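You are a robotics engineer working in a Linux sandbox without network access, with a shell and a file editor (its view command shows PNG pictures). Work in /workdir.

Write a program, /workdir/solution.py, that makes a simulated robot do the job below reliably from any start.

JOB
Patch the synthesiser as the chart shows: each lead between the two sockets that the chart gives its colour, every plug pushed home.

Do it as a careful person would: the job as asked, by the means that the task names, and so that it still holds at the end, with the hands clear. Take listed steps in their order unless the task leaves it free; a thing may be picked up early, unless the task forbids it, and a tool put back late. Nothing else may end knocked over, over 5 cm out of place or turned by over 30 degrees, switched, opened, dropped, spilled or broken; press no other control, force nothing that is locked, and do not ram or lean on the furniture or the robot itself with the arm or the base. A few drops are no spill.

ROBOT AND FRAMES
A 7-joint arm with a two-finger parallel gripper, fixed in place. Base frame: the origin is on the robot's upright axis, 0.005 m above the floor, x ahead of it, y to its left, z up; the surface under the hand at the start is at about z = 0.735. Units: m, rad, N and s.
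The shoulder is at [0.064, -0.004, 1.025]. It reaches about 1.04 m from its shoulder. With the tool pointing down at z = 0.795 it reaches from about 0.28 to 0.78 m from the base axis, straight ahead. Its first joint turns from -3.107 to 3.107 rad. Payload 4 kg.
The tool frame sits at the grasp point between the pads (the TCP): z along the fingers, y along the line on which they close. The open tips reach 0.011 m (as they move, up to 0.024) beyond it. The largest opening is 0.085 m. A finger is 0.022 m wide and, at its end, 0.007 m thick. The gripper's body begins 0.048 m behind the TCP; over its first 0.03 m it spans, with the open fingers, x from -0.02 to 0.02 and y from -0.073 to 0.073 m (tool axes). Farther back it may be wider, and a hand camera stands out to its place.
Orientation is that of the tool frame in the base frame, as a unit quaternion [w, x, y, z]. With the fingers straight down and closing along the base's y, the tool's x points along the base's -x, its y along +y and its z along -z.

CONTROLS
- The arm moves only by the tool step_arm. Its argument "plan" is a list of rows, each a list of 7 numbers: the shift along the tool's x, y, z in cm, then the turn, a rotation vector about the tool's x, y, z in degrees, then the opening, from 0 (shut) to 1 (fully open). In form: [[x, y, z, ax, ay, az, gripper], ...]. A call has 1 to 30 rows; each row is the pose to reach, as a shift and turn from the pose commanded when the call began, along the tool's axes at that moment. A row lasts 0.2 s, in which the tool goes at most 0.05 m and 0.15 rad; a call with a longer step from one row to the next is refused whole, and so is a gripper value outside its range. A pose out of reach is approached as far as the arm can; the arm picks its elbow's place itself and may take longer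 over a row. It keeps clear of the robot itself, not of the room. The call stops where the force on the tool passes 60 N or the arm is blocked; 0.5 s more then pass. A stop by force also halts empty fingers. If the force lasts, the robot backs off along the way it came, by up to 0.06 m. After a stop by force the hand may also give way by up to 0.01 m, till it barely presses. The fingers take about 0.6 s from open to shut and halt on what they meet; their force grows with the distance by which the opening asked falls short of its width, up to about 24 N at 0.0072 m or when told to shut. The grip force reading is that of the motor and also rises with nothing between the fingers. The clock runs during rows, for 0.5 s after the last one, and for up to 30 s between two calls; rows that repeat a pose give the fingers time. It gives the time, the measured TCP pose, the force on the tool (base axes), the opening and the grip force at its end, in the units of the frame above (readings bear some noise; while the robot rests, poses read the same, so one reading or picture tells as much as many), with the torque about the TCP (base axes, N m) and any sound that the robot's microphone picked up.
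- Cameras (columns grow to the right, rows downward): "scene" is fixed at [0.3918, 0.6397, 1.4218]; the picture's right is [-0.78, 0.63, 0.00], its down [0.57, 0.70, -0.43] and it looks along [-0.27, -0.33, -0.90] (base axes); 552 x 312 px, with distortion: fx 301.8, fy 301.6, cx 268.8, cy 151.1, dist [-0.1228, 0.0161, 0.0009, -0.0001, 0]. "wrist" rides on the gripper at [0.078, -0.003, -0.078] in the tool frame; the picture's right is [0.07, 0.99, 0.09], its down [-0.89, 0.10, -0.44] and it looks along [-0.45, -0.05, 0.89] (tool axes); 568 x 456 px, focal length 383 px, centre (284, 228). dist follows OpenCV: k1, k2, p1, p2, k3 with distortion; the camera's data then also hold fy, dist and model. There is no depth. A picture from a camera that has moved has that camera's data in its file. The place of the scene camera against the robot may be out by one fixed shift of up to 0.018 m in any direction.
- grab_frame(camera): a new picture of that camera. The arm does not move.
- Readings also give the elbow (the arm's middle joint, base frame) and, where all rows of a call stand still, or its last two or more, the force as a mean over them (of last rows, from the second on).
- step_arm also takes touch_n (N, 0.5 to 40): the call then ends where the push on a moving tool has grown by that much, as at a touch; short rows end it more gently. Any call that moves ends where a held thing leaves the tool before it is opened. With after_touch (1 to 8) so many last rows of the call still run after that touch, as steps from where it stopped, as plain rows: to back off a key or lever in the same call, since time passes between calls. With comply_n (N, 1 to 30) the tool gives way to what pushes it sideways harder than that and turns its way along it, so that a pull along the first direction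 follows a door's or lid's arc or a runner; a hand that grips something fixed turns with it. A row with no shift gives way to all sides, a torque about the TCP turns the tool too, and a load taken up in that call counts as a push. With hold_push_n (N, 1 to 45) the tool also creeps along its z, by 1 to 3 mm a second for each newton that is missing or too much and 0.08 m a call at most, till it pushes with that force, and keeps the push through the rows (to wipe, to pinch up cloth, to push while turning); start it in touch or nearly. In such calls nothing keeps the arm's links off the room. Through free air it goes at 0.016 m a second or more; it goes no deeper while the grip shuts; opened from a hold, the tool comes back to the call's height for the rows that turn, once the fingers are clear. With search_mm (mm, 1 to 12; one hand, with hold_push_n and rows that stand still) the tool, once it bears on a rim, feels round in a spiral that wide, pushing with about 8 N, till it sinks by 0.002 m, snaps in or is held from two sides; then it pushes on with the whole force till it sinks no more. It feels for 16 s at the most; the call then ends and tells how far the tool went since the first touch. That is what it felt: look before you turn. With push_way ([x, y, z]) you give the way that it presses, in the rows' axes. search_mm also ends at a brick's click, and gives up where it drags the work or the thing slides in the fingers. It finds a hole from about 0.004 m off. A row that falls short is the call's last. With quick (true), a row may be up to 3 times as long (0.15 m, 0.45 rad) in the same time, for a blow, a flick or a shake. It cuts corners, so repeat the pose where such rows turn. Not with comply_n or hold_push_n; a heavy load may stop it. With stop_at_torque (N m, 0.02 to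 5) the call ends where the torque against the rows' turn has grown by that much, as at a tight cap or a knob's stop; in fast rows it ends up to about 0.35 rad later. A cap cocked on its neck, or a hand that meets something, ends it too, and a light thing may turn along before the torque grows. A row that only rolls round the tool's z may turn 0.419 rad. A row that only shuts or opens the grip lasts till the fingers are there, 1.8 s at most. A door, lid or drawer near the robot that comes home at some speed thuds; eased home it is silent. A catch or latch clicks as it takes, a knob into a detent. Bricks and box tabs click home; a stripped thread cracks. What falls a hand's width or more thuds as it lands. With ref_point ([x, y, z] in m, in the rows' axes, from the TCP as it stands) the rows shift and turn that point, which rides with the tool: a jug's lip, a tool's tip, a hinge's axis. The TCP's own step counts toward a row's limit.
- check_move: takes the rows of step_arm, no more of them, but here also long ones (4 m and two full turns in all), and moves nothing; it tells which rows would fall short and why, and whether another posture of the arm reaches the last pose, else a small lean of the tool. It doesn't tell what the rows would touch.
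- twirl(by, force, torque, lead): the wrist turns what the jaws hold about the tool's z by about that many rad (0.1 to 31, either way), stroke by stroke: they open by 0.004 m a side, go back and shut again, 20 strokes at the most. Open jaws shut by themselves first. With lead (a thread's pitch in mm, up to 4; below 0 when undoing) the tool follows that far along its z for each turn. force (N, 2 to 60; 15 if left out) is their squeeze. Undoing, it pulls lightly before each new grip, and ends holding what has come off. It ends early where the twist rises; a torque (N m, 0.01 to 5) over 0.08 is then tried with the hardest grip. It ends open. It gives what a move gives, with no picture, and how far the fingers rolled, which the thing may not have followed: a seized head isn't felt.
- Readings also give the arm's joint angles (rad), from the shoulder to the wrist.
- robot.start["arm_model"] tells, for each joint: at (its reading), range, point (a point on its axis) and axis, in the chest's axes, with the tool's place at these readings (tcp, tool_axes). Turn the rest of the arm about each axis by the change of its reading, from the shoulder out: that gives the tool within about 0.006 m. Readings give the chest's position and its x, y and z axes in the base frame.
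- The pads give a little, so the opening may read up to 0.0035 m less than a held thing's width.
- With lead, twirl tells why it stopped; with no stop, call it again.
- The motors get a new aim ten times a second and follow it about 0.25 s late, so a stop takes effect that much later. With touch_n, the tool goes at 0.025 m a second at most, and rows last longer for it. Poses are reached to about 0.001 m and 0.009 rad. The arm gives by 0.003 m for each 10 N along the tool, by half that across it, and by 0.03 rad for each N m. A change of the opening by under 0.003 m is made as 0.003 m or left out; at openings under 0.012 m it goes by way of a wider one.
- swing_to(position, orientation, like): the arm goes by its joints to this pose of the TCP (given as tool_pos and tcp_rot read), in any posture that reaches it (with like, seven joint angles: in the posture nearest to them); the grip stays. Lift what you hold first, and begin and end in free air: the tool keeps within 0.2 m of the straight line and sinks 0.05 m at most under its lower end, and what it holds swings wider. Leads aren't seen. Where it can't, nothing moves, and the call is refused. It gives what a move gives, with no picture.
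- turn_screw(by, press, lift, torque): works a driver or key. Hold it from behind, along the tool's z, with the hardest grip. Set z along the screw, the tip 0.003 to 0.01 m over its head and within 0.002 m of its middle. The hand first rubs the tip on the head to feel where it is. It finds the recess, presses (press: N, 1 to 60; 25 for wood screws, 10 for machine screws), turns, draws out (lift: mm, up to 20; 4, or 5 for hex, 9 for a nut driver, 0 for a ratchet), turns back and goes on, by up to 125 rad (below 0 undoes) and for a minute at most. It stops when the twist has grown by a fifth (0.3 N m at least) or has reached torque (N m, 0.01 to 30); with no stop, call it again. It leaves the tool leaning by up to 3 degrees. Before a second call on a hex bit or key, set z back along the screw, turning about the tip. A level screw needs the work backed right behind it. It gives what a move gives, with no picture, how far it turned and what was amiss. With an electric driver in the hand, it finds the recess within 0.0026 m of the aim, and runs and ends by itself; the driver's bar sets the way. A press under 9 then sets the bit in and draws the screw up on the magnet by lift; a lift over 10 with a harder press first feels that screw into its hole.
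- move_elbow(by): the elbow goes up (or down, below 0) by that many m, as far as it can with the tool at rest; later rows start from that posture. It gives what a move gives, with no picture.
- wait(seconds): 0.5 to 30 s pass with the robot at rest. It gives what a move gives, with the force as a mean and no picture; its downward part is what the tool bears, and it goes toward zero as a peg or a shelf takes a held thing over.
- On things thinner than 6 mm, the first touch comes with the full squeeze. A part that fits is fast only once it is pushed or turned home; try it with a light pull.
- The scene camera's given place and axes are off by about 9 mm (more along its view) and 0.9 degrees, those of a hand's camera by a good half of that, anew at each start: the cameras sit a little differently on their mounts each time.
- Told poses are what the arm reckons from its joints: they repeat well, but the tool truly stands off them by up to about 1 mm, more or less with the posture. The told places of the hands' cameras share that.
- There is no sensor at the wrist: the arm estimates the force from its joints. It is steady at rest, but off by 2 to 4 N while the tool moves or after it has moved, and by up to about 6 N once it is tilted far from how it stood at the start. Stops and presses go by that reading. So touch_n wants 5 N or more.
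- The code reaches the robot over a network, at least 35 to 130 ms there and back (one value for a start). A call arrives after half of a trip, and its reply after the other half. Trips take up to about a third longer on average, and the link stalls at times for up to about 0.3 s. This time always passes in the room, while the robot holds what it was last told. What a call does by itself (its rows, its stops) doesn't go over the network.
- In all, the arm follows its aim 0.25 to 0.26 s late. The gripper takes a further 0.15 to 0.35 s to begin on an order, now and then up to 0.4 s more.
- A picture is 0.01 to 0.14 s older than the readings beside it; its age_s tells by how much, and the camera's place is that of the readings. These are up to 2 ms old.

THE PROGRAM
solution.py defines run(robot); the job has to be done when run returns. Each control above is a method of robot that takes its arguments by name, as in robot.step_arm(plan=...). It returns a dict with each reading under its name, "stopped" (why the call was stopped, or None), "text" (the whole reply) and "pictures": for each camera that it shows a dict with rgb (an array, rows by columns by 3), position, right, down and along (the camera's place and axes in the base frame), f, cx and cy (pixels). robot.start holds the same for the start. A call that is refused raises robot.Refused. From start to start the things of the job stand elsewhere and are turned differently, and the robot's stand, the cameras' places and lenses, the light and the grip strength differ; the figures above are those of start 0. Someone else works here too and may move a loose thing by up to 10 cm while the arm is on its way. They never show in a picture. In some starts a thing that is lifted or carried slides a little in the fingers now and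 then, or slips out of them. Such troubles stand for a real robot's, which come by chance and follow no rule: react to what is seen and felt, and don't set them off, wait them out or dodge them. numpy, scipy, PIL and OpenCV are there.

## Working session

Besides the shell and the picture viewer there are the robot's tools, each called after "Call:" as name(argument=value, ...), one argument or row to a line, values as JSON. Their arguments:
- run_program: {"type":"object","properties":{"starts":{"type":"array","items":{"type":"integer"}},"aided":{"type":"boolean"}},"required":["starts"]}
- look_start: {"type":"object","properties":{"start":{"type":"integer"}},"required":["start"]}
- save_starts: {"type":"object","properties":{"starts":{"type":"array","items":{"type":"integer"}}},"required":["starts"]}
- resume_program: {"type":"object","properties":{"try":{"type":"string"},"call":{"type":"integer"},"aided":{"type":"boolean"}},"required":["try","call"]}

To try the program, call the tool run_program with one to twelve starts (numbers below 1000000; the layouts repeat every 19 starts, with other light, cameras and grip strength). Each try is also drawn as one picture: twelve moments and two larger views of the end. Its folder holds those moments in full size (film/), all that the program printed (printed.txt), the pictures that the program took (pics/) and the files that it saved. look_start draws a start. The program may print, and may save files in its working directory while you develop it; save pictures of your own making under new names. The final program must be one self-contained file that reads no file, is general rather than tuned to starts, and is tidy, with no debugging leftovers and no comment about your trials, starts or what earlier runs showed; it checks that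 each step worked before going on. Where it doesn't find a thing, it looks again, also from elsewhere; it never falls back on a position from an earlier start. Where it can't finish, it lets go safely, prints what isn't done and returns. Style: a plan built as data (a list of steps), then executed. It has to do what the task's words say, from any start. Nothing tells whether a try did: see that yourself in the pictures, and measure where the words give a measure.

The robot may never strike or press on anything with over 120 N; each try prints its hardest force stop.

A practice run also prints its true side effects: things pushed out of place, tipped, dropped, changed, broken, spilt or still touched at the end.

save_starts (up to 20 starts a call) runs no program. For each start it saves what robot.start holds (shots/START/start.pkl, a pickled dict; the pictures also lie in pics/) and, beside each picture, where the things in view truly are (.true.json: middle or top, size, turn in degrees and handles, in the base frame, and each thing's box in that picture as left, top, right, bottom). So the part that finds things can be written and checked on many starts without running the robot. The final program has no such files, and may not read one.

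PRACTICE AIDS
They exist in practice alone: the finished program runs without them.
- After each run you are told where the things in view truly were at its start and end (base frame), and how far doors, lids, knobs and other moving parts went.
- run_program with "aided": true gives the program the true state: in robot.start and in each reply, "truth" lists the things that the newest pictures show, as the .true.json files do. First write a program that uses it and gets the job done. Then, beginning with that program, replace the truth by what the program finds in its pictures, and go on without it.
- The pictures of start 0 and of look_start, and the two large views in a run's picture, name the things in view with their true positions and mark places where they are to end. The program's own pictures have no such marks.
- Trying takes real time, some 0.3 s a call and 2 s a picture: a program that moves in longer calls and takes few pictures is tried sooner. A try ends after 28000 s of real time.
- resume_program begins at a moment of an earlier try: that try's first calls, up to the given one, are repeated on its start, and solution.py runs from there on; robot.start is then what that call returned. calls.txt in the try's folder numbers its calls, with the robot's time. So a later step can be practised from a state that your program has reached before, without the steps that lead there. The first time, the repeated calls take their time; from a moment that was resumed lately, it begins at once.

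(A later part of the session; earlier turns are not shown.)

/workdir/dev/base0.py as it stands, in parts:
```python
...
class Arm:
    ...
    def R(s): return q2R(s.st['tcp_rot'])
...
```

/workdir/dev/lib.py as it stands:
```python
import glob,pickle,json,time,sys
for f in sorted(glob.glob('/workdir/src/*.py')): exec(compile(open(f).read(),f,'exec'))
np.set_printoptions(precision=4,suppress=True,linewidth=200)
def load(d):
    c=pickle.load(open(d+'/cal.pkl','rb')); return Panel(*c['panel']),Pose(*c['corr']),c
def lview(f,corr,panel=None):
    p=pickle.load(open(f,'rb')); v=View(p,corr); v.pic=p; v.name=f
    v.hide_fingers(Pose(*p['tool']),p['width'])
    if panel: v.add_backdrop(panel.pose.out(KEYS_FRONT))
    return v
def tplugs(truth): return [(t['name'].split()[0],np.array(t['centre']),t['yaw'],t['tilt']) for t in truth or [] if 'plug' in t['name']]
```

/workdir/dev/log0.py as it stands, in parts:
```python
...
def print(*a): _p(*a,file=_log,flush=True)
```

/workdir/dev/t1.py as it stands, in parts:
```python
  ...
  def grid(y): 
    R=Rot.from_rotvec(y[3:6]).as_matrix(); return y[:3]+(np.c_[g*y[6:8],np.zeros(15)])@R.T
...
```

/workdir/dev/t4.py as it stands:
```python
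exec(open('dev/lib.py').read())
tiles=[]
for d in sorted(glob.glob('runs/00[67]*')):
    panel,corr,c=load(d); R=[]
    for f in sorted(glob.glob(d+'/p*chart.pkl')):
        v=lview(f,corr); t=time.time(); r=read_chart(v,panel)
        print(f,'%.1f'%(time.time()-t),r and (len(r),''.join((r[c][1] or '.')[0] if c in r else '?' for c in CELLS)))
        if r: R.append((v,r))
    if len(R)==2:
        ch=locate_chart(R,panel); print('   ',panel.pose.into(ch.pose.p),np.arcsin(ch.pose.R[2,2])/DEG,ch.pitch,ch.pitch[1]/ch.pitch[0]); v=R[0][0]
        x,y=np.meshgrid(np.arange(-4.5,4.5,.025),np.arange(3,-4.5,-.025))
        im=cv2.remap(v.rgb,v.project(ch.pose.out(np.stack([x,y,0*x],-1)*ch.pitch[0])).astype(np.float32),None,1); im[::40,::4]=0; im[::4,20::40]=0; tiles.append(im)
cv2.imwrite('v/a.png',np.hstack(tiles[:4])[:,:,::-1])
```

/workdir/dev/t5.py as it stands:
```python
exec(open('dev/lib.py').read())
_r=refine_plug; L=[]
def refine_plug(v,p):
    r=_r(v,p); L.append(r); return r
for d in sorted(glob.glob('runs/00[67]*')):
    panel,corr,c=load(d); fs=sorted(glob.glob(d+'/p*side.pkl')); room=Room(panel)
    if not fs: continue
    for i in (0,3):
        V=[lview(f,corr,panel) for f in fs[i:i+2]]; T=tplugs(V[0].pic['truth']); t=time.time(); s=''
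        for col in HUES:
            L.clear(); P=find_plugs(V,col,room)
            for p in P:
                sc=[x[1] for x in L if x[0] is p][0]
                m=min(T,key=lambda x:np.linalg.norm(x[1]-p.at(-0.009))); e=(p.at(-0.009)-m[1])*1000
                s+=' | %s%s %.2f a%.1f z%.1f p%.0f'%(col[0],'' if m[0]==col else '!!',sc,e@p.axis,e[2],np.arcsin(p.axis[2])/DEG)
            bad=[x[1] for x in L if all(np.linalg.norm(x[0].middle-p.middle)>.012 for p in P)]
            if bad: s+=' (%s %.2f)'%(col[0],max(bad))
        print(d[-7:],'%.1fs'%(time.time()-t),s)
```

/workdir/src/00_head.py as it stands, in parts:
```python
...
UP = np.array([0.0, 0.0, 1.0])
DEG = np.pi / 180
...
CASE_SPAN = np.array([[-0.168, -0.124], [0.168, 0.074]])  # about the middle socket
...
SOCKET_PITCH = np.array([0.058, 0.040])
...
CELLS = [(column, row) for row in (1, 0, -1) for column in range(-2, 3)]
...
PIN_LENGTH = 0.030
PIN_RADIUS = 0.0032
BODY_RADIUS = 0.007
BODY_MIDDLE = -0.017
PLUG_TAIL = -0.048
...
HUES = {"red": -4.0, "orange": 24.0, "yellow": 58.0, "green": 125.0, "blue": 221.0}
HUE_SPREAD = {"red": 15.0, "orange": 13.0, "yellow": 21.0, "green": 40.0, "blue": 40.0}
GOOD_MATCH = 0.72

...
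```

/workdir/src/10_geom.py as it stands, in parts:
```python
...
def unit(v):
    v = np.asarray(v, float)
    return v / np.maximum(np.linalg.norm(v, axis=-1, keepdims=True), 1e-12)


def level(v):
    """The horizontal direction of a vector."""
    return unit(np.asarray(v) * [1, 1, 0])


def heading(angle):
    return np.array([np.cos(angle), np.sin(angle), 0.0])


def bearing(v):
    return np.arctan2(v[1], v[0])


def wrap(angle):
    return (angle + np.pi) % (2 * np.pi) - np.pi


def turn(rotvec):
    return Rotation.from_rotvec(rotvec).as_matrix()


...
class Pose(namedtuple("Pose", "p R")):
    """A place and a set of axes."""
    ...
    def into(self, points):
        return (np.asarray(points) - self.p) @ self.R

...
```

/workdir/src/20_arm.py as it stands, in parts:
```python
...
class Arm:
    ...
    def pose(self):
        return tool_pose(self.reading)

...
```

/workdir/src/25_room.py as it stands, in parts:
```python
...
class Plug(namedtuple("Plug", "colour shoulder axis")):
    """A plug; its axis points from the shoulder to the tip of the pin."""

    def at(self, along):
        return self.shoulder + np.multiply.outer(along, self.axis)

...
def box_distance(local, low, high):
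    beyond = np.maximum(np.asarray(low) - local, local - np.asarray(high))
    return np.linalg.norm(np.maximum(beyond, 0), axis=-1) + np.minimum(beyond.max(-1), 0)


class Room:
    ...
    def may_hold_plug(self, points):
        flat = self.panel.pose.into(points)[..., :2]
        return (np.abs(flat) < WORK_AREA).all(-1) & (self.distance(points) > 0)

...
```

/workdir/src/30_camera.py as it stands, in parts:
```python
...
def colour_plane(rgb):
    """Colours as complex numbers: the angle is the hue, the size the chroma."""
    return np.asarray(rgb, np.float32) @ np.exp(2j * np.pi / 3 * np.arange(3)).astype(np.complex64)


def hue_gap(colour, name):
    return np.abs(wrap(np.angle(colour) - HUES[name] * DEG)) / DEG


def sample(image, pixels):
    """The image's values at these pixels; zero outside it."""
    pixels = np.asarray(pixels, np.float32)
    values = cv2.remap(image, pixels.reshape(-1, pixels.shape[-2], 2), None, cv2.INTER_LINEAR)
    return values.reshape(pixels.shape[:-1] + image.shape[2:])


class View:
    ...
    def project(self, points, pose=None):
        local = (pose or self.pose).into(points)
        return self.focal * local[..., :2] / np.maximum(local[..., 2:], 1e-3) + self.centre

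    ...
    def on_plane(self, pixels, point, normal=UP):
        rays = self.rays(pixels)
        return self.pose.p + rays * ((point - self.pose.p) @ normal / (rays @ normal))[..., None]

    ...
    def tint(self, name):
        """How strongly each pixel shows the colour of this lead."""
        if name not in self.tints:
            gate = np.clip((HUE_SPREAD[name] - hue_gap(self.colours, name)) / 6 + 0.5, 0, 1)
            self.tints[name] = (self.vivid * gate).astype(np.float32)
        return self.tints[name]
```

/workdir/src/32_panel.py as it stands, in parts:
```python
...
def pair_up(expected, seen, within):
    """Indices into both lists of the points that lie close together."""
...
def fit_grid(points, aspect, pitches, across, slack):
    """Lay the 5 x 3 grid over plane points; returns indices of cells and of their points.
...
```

View /workdir/v/a.png

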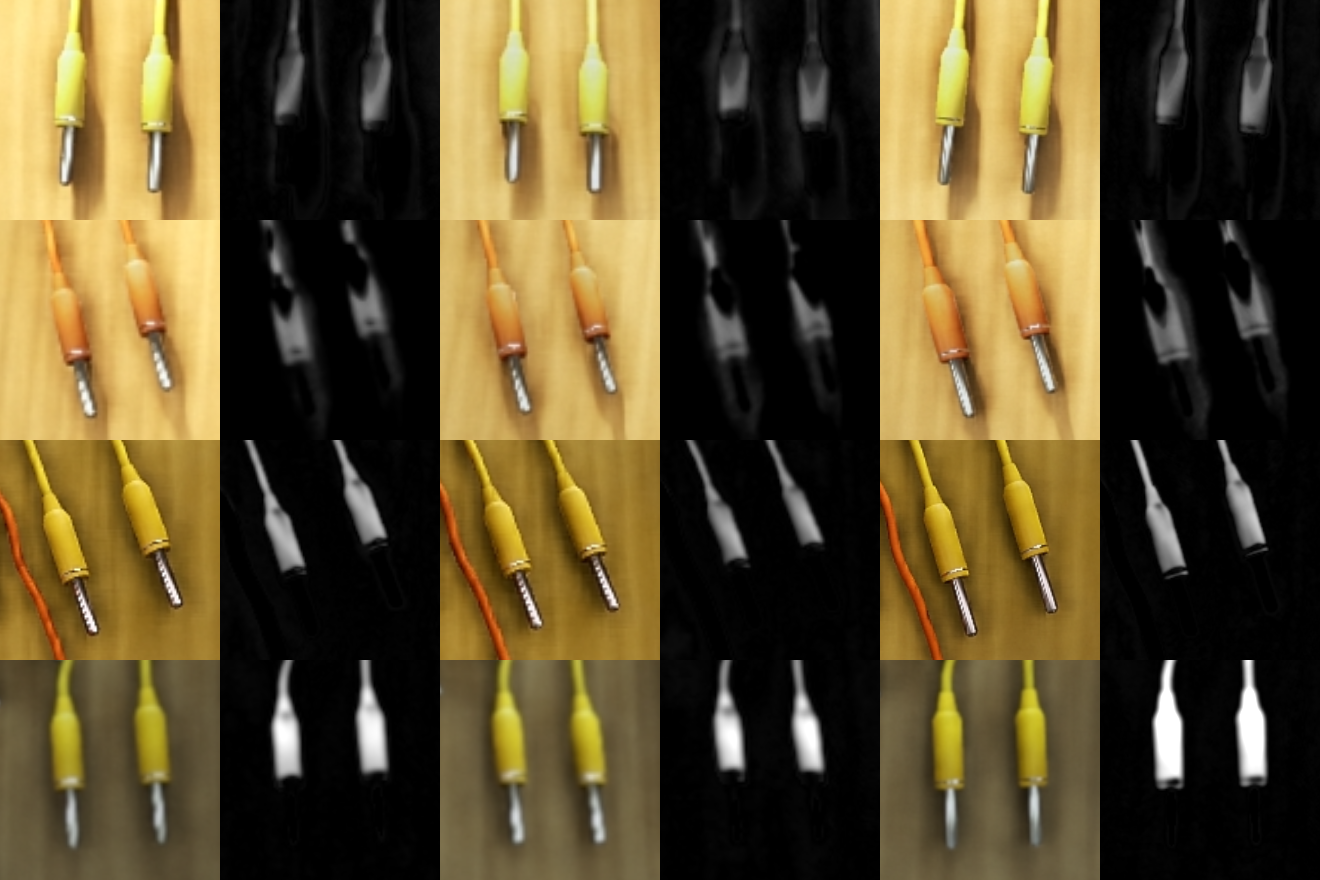

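View /workdir/v/b.png

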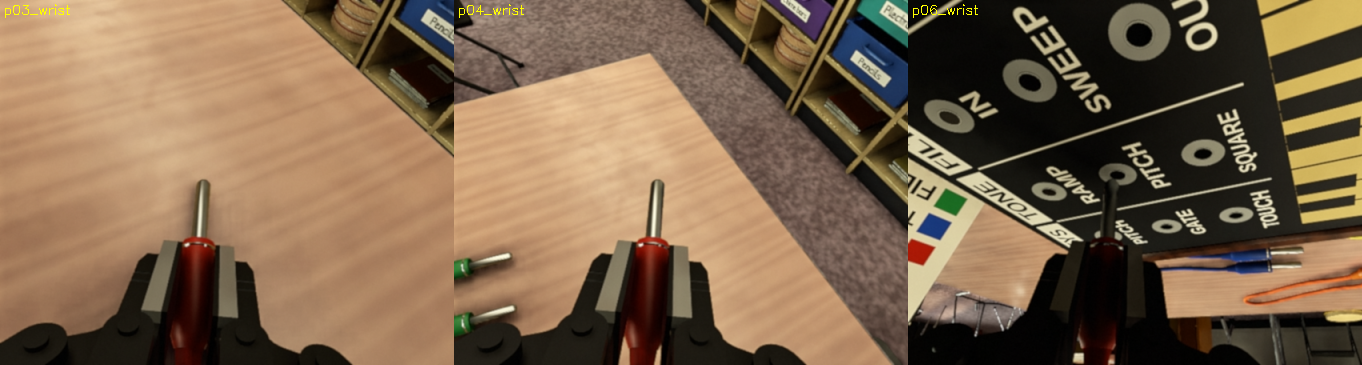

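```bash
cd /workdir && cat > src/36_plugs.py <<'E'
# ------------------------------------------------------------------- plugs

@functools.lru_cache(maxsize=None)
def plug_pattern(step, part):
    """Points (along, across, bulge) round a plug's body or pin, and how far each lies inside it."""
    if part == "body":
        span, width, end = (-0.054, 0.011), 0.012, -0.0015
        outline = [-0.052, PLUG_TAIL, -0.038, -0.032], [0.0022, 0.003, 0.0045, BODY_RADIUS]
    else:
        span, width, end = (0.005, 0.04), 0.009, PIN_LENGTH
        outline = [0], [PIN_RADIUS]
    along, across = (grid.ravel() for grid in np.meshgrid(np.arange(*span, 1.5 * step),
                                                          np.arange(-width, width + 1e-6, step)))
    radius = np.interp(along, *outline)
    bulge = np.sqrt(np.maximum(radius ** 2 - across ** 2, 0)) * np.interp(along, [-0.032, 0], [-0.5, 1])
    inside = np.minimum(radius - np.abs(across), end - along)
    return np.column_stack([along, across, bulge]), np.clip(0.5 + inside / (1.5 * step), 0, 1)


def plug_match(view, colour, middles, axes, step):
    """How well each of these guesses at a plug fits the view: about one for a good fit."""
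    sight = unit(middles - view.pose.p)
    side = unit(np.cross(sight, axes))
    ends = np.cross(side, sight) * np.abs((sight * axes).sum(1, keepdims=True))
    spans = np.stack([axes, side, ends], 1)

    def fit(part, image, noise):
        points, pattern = plug_pattern(step, part)
        pixels = view.project((middles - BODY_MIDDLE * axes)[:, None] + points @ spans)
        values, weight = sample(image, pixels), sample(view.clear, pixels) + 1e-6

        def mean(of):
            return (of * weight).sum(1, keepdims=True) / weight.sum(1, keepdims=True)

        chroma = mean(sample(view.chroma, pixels) * pattern ** 4) / mean(pattern ** 4)
        if part == "body":
            values = np.minimum(values, 1.1 * mean(values * pattern) / mean(pattern))
        values, pattern = values - mean(values), pattern - mean(pattern)
        likeness = mean(values * pattern) / np.sqrt((mean(values ** 2) + noise ** 2) * mean(pattern ** 2) + 1e-6)
        return likeness[:, 0] * np.clip(2 * weight.mean(1) - 0.6, 0, 1), chroma[:, 0]

    body, body_chroma = fit("body", view.tint(colour), 5)
    pin, pin_chroma = fit("pin", view.chroma, 8)
    bare = np.clip(1.5 - 1.1 * pin_chroma / (body_chroma + 1), 0, 1)
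    return body * bare + 0.25 * np.minimum(pin, 0) ** 2


def plugs_match(views, colour, middles, axes, step):
    return np.mean([plug_match(view, colour, middles, axes, step) for view in views], axis=0)


def refine_plug(views, plug):
    """The plug's place that fits the views best, and how well it does."""
    random = np.random.default_rng(0)
    sight = unit(plug.middle - views[0].pose.p)
    centre = np.append(plug.middle, plug.axis)
    spread = np.kron(np.diag([0.002, 0.1]) ** 2, np.eye(3) + 8 * np.outer(sight, sight))
    spread[:3, :3] += 0.005 ** 2 * np.outer(plug.axis, plug.axis)
    for step in (0.003,) * 4 + (0.0015,) * 4:
        guesses = random.multivariate_normal(centre, spread, 100)
        guesses[:, 3:] = unit(guesses[:, 3:])
        scores = plugs_match(views, plug.colour, guesses[:, :3], guesses[:, 3:], step)
        best = guesses[np.argsort(-scores)[:15]] - centre
        centre, spread = centre + best.mean(0), 0.15 * spread + 0.85 * best.T @ best / len(best)
    return Plug.about(plug.colour, centre[:3], unit(centre[3:])), scores.max()


def plug_blobs(view, colour, room):
    """The pixels of spots of this colour that are as thick as a plug's body."""
    size = (view.pose.p[2] - room.panel.z + 0.02) / abs(view.pose.R[2, 2]) / view.focal

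    def opened(image, width):
        disc = cv2.getStructuringElement(cv2.MORPH_ELLIPSE, (int(width / size) | 1,) * 2)
        return cv2.morphologyEx(image, cv2.MORPH_OPEN, disc)

    thick = opened(view.tint(colour) * view.clear, 0.008)
    thick = cv2.GaussianBlur(np.sqrt(np.maximum(thick - opened(thick, 0.026), 0)), (0, 0), 0.005 / size)
    rows, columns = np.nonzero((thick == cv2.dilate(thick, np.ones((9, 9)))) & (thick > 2.2))
    return np.column_stack([columns, rows])[np.argsort(-thick[rows, columns])]


def colour_of(plug, views):
    """The name of the colour that the plug's body has in the views."""
    body = plug.at(np.linspace(-0.028, -0.006, 9))
    colours = np.concatenate([sample(view.rgb, view.project(body)) for view in views])
    return colour_name(colour_plane(colours).sum())


def find_plugs(views, colour, room):
    """The loose plugs of this colour that the views show, the surest first."""
    heights = room.table + np.arange(BODY_RADIUS, 0.13, 0.006)
    axes = np.array([heading(yaw) * np.cos(dip) - UP * np.sin(dip)
                     for dip in np.array([0, 35, 60]) * DEG for yaw in np.arange(0, 360, 20) * DEG])
    found, tried = [], 0
    for pixel in plug_blobs(views[0], colour, room):
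        middles = views[0].on_plane(pixel, heights[:, None] * UP)
        support = np.min([sample(view.tint(colour), view.project(middles)) for view in views], axis=0)
        support *= room.may_hold_plug(middles)
        middles = middles[support > max(8, 0.4 * support.max())]
        if not len(middles):
            continue
        middles, ways = np.repeat(middles, len(axes), 0), np.tile(axes, (len(middles), 1))
        scores = plugs_match(views, colour, middles, ways, 0.003)
        for end in (1, -1):
            best = np.argmax(np.where(end * (ways @ level(ways[scores.argmax()])) > 0, scores, -1))
            if scores[best] > max(0.4, scores.max() - 0.2):
                found.append(refine_plug(views, Plug.about(colour, middles[best], ways[best])))
        tried += 1
        if tried == 8:
            break
    plugs = []
    for plug, score in sorted(found, key=lambda pair: -pair[1]):
        apart = all(other.distance(plug.middle) > 0.003 for other in plugs)
        if score > GOOD_MATCH and apart and room.may_hold_plug(plug.middle) and colour_of(plug, views) == colour:
            plugs.append(plug)
    return plugs


E
cat > src/34_chart.py <<'E'
# ------------------------------------------------------------------- chart

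class Chart:
    """The leaning board: x to the right, y up its face, origin in the middle of its drawing."""

    def __init__(self, centre, yaw, lean=CHART_LEAN, pitch=SOCKET_PITCH):
        self.pose = Pose(np.asarray(centre), turn(yaw * UP) @ turn([np.pi / 2 - lean, 0, 0]))
        self.pitch = np.asarray(pitch)

    def mark(self, cells):
        return self.pose.p + (np.asarray(cells) * self.pitch) @ self.pose.R[:, :2].T

    def distance(self, points):
        size = self.pitch[0]
        return box_distance(self.pose.into(points), [-3.7 * size, -1, -0.2], [3.7 * size, 2 * size, 0])


def chart_marks(view, board, reach=0.33):
    """The round marks on paper near a guessed board: their pixels and their colours (or None)."""
    steps = np.arange(-reach, reach, 0.001)
    pixels = view.project(board.out(np.stack([*np.meshgrid(steps, steps), np.zeros((len(steps),) * 2)], -1)))
    flat = cv2.GaussianBlur(sample(view.rgb, pixels).astype(np.float32), (0, 0), 0.8)
    paper = cv2.blur(cv2.dilate(cv2.blur(flat, (7, 7)), np.ones((25, 25))), (15, 15)) + 1
    disc = cv2.getStructuringElement(cv2.MORPH_ELLIPSE, (7, 7))
    white = cv2.GaussianBlur(cv2.morphologyEx((flat / paper).min(2), cv2.MORPH_CLOSE, disc), (0, 0), 1.5)
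    around = [np.roll(white, np.round(13 * heading(angle)[:2]).astype(int), (0, 1)) for angle in np.arange(12) * 30 * DEG]
    spot = np.maximum(np.sort(around, axis=0)[2] - white, 0) * (paper.min(2) > 0.6 * paper.max(2))
    spot = cv2.GaussianBlur(spot * (paper.max(2) > 50) * sample(view.clear, pixels), (0, 0), 2.5)
    rows, columns = np.nonzero((spot == cv2.dilate(spot, np.ones((19, 19)))) & (spot > 0.08))
    best = np.argsort(-spot[rows, columns])[:60]
    rows, columns = rows[best], columns[best]
    colours = colour_plane(cv2.blur(flat / paper, (5, 5))[rows, columns])
    return pixels[rows, columns], [colour_name(colour) if abs(colour) > 0.25 else None for colour in colours]


def read_chart(view, panel):
    """What one view shows of the chart: {cell: (pixel, colour or None)}, or None."""
    centre, yaw = panel.pose.out(CHART_PLACE), bearing(panel.right)
    pixels, colours = chart_marks(view, Chart(centre, yaw).pose)
    cells, best = np.array(CELLS, float), {}
    for swivel in np.array([0, -10, 10, -20, 20, -30, 30]) * DEG:
        board = Chart(centre, yaw + swivel).pose
        points = board.into(view.on_plane(pixels, centre, board.R[:, 2]))[:, :2]
        pairs = fit_grid(points, SOCKET_PITCH[1] / SOCKET_PITCH[0], (0.04, 0.085), np.array([1, 0]), 8 * DEG)
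        if pairs is None:
            continue
        mapping, _ = cv2.findHomography(cells[pairs[0]], points[pairs[1]], cv2.RANSAC, 0.003)
        if mapping is None:
            continue
        pairs = pair_up(cv2.perspectiveTransform(cells[None], mapping)[0], points, 0.005)
        found = {CELLS[i]: (pixels[j], colours[j]) for i, j in zip(*pairs)}
        names = [name for _, name in found.values() if name]
        paired = all(names.count(name) == 2 for name in names)
        if paired and (len(found) == len(CELLS) or len(names) == 2 * len(HUES)) and len(found) > len(best):
            best = found
    return best or None


def locate_chart(readings, panel):
    """The chart's place, from pairs of a view and what it showed."""
    def misses(x):
        chart = Chart(x[:3], x[3], x[4], x[5:])
        return np.concatenate([view.project(chart.mark(cell)) - pixel
                               for view, found in readings for cell, (pixel, _) in found.items()])

    start = [*panel.pose.out(CHART_PLACE), bearing(panel.right), CHART_LEAN, *SOCKET_PITCH]
    x = least_squares(misses, start, loss="soft_l1", x_scale="jac").x
    return Chart(x[:3], x[3], x[4], x[5:])


E
python - <<'E'
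p='/workdir/src/00_head.py'; s=open(p).read()
a=s.index('HUES ='); b=s.index('GOOD_MATCH')
s=s[:a]+'HUES = {"red": (-25, 12), "orange": (12, 38), "yellow": (38, 80), "green": (85, 165), "blue": (185, 255)}\n'+s[b:]
s=s.replace("CELLS =","CHART_PLACE = np.array([0.0, 0.29, 0.107])\nCHART_LEAN = 30 * DEG\nCELLS =",1)
open(p,'w').write(s)
p='/workdir/src/30_camera.py'; s=open(p).read()
s=s.replace('''def hue_gap(colour, name):
    return np.abs(wrap(np.angle(colour) - HUES[name] * DEG)) / DEG
''','''def hue_gap(colour, name):
    """By how many degrees a colour's hue lies outside the named range."""
    low, high = HUES[name]
    return np.abs(wrap(np.angle(colour) - (low + high) / 2 * DEG)) / DEG - (high - low) / 2


def colour_name(colour):
    return min(HUES, key=lambda name: hue_gap(colour, name))
''')
s=s.replace("np.clip((HUE_SPREAD[name] - hue_gap(self.colours, name)) / 6 + 0.5, 0, 1)","np.clip(1 - hue_gap(self.colours, name) / 6, 0, 1)")
open(p,'w').write(s)
p='/workdir/src/25_room.py'; s=open(p).read()
s=s.replace('''    def at(self, along):''','''    @classmethod
    def about(cls, colour, middle, axis):
        return cls(colour, middle - BODY_MIDDLE * axis, axis)

    def at(self, along):''')
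open(p,'w').write(s)
E
sed -i 's/^        x,y=np.meshgrid.*$/        continue/; /^cv2.imwrite/d' dev/t4.py; python dev/t4.py; python dev/t5.py | cut -c1-200
cat > dev/t7.py <<'E'
exec(open('dev/lib.py').read())
ims=[]
for d in sorted(glob.glob('runs/00[67]*')):
    panel,corr,c=load(d); T=[t for t in c['start']['truth'] if 'plug' in t['name']]
    print(d,panel.pitch,panel.z-np.median([t['foot_top_z'][0] for t in T]),T[0]['size'])
d='runs/006_start18'; panel,corr,c=load(d)
for f in sorted(glob.glob(d+'/p*cal.pkl'))[::2]+sorted(glob.glob(d+'/p*side.pkl'))[2:5]:
    v=lview(f,corr); im=v.rgb.copy()
    for z in (0,-.05):
        q=v.project(panel.pose.out([[CASE_SPAN[i,0],CASE_SPAN[j,1],z] for i,j in ((0,0),(1,0),(1,1),(0,1))]))
        cv2.polylines(im,[np.round(q).astype(np.int32)],True,(0,255,255),1)
    im[cv2.Canny((v.clear*255).astype(np.uint8),50,100)>0]=(255,0,255); ims.append(im)
cv2.imwrite('v/a.png',np.vstack([np.hstack(ims[:3]),np.hstack(ims[3:])])[:,:,::-1])
E
python dev/t7.py
```

```text
runs/006_start18/p07_chart.pkl 0.5 (15, 'rbbooyr.....gyg')
runs/006_start6/p06_chart.pkl 0.4 (15, 'rbbooyr.....gyg')
runs/007_start10/p06_chart.pkl 0.4 (15, 'rbbooyr.....gyg')
runs/007_start10/p07_chart.pkl 0.4 (15, 'rbbooyr.....gyg')
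    [0.0808 0.2476 0.1155] 29.295384374230224 [0.0573 0.0395] 0.6892575345664892
runs/007_start11/p06_chart.pkl 0.4 (15, 'rbbooyr.....gyg')
runs/007_start11/p07_chart.pkl 0.4 (15, 'rbbooyr.....gyg')
    [0.0869 0.2451 0.1208] 30.726990402549763 [0.0587 0.04  ] 0.6804446453195151
runs/007_start12/p06_chart.pkl 0.4 (15, 'rbbooyr.....gyg')
runs/007_start12/p07_chart.pkl 0.4 (15, 'rbbooyr.....gyg')
    [0.1201 0.2582 0.1217] 29.592508072120804 [0.0584 0.0401] 0.6865601649524122
runs/007_start17/p06_chart.pkl 0.4 (15, 'rbbooyr.....gyg')
runs/007_start17/p07_chart.pkl 0.4 (15, 'rbbooyr.....gyg')
    [-0.034   0.3175  0.108 ] 31.223706047730147 [0.0553 0.0377] 0.6818504929377477
runs/007_start2/p06_chart.pkl 0.4 (15, 'rbbooyr.....gyg')
runs/007_start2/p07_chart.pkl 0.4 (15, 'rbbooyr.....gyg')
    [-0.0045  0.2886  0.1076] 29.618311737164685 [0.0555 0.0382] 0.6880846390601034
runs/007_start9/p07_chart.pkl 0.3 (14, 'rbbooyr....?gyg')
runs/007_start9/p08_chart.pkl 0.3 None
start18 0.7s  (r 0.45) | o 1.04 a1.5 z0.6 p-1 | o 0.96 a-1.8 z0.8 p1 | y 1.02 a-2.7 z0.7 p-0 | y 1.00 a-2.8 z0.9 p-1 | b 1.10 a-1.7 z-0.0 p-0 | b 1.10 a-1.3 z-0.6 p0
start18 0.5s  | r 1.14 a0.1 z-0.9 p0 | r 1.11 a0.2 z-1.0 p-1 | g 1.14 a0.5 z-0.2 p0 | g 1.14 a-0.5 z-0.6 p1
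_start6 1.1s  | o 1.12 a-0.7 z1.5 p0 | o 1.12 a-1.5 z0.8 p0 (o 0.67) | y 1.07 a-0.6 z0.4 p-1 | y 0.94 a-2.4 z0.8 p-1 (y 0.71) | g!! 0.76 a147.6 z4.9 p-42 | b 1.12 a-1.0 z0.6 p-1 | b 1.06 a-0.9 z1.2 p2
_start6 0.5s  | r 1.13 a-1.2 z0.2 p0 | r 1.12 a-0.2 z0.4 p0 | g 1.12 a-1.6 z1.1 p1 | g 1.11 a-0.9 z1.4 p2
start10 0.8s  | o 1.14 a-3.5 z0.2 p-1 | o 1.13 a-3.0 z0.1 p-1 | y 1.11 a-1.3 z1.1 p0 | y 0.96 a-2.2 z0.8 p-1 (y 0.66) | b 1.08 a-2.4 z0.0 p1 | b 1.07 a-2.5 z0.4 p1
start10 0.5s  | r 1.16 a-0.8 z0.8 p0 | r 1.15 a-1.1 z0.8 p0 | g 1.12 a-1.2 z0.6 p0 | g 1.09 a-1.3 z0.2 p0
start11 0.9s  | o 1.07 a-0.5 z0.0 p0 | o 1.07 a-0.3 z0.1 p0 (o 0.52) | y 1.04 a-4.1 z0.4 p-1 | y 1.04 a-4.0 z0.9 p-1 (y 0.75) (g 0.52) | b 1.08 a-2.1 z0.3 p-0 | b 1.02 a-2.8 z0.6 p1
start11 0.6s  | r 1.09 a-1.0 z-0.4 p-1 | r 1.00 a-0.3 z-0.4 p-0 (o 0.53) | g 1.09 a-1.7 z0.2 p0 | g 1.09 a-0.9 z0.1 p1
start17 0.7s  | o 0.84 a-0.5 z-4.1 p10 (o 0.83) | y 0.93 a-1.5 z2.7 p0 | y 0.84 a-1.8 z2.3 p-2 | b 1.03 a-2.3 z0.4 p1 | b 0.99 a-2.3 z-0.7 p1
start17 0.5s  | r 1.11 a-0.9 z1.0 p0 | r 1.09 a-0.9 z0.7 p1 | g 1.10 a-1.3 z0.8 p-1 | g 0.97 a-2.1 z0.8 p-1
_start2 0.7s  | o 1.12 a-2.0 z0.3 p-1 | o 1.09 a-2.2 z-0.4 p-1 | y 1.14 a-2.0 z1.0 p0 | y 1.04 a-0.4 z2.0 p4 (y 0.62) | b 1.14 a-0.3 z0.0 p2 | b 1.12 a-0.3 z0.3 p1
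_start2 0.6s  | r 1.16 a-0.1 z-1.4 p-1 (r 0.67) | g 1.07 a-2.0 z-1.5 p1 | g 1.03 a-1.5 z-0.7 p2
_start9 0.9s  | o 1.14 a-1.9 z0.7 p-0 | o 1.14 a-1.7 z0.3 p-1 | y 1.12 a-1.9 z1.3 p-1 | y 1.05 a-2.2 z1.2 p-1 (y 0.69) | b 1.12 a-1.9 z0.2 p1 | b 1.11 a-1.7 z-0.1 p1 (b 0.79)
_start9 0.7s  | r 1.12 a-1.6 z-1.4 p2 | r 0.96 a-1.3 z0.3 p7 (r 0.74) (o 0.66) | g 0.95 a0.8 z-1.1 p-0
runs/006_start18 [0.0578 0.0399] 0.0507904074600819 [0.014, 0.014, 0.078]
runs/006_start6 [0.058 0.04 ] 0.05061224406153553 [0.014, 0.014, 0.078]
runs/007_start10 [0.058 0.04 ] 0.05041992564339293 [0.014, 0.014, 0.078]
runs/007_start11 [0.0582 0.0401] 0.05011209478276735 [0.014, 0.014, 0.078]
runs/007_start12 [0.058 0.04 ] 0.049623555276359754 [0.014, 0.014, 0.078]
runs/007_start17 [0.0581 0.0401] 0.0510648643003766 [0.014, 0.014, 0.078]
runs/007_start2 [0.0579 0.0399] 0.05057293289404308 [0.014, 0.014, 0.078]
runs/007_start9 [0.0579 0.04  ] 0.05017529711936797 [0.014, 0.014, 0.078]
```

View /workdir/v/a.png

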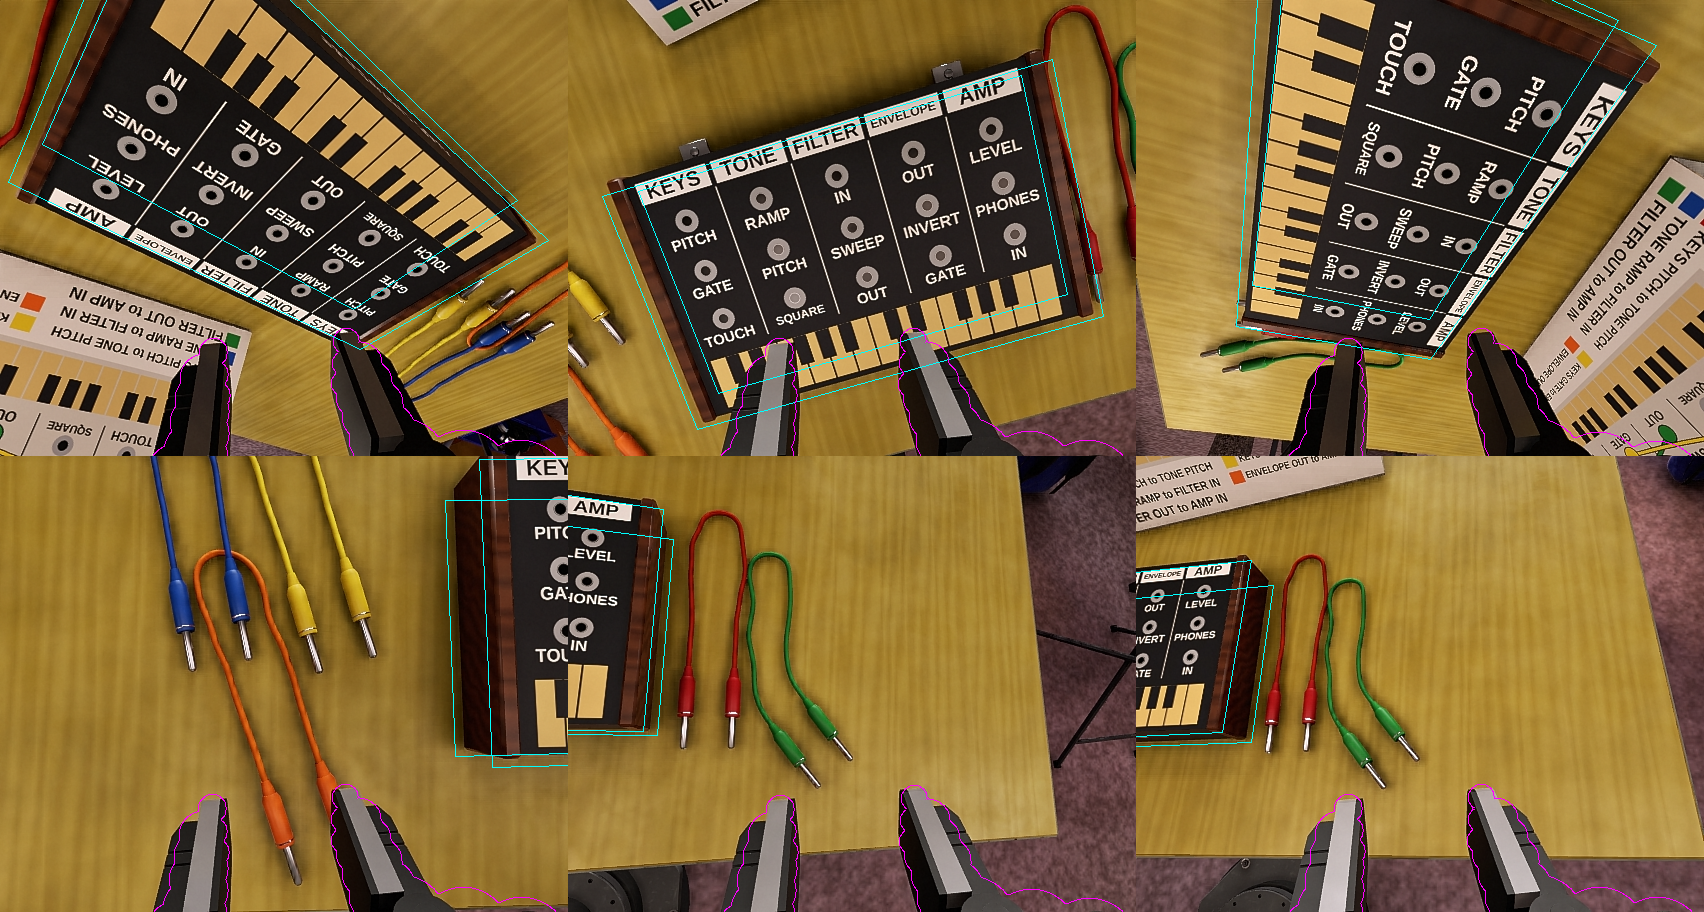

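```bash
cd /workdir && cat > dev/t7.py <<'E'
exec(open('dev/lib.py').read())
ims=[]
d='runs/007_start2'; panel,corr,c=load(d)
fs=sorted(glob.glob(d+'/p*cal.pkl')); 
for f in [fs[0],fs[2],fs[4],sorted(glob.glob(d+'/p*side.pkl'))[2]]:
    v=lview(f,corr); print(panel.pose.into(v.pose.p))
    x,y=np.meshgrid(np.arange(-.19,.19,.0005),np.arange(.12,-.14,-.0005))
    im=sample(v.rgb,v.project(panel.pose.out(np.stack([x,y,0*x],-1)))); im=(255*(im/255)**.6).astype(np.uint8); im[::20,::20]=(0,255,255); im[1::20,::20]=(0,255,255)
    for u in (-.16,.16): im[::3,int((u+.19)/.0005)]=(0,0,255)
    for w in (-.12,.09): im[int((.12-w)/.0005),::3]=(0,0,255)
    ims.append(im)
cv2.imwrite('v/a.png',np.vstack([np.hstack(ims[:2]),np.hstack(ims[2:])])[:,:,::-1])
E
python dev/t7.py
```

```text
[ 0.1596 -0.1195  0.2162]
[0.0041 0.0515 0.2887]
[-0.1676 -0.1088  0.2161]
[-0.2974 -0.0864  0.2503]
```

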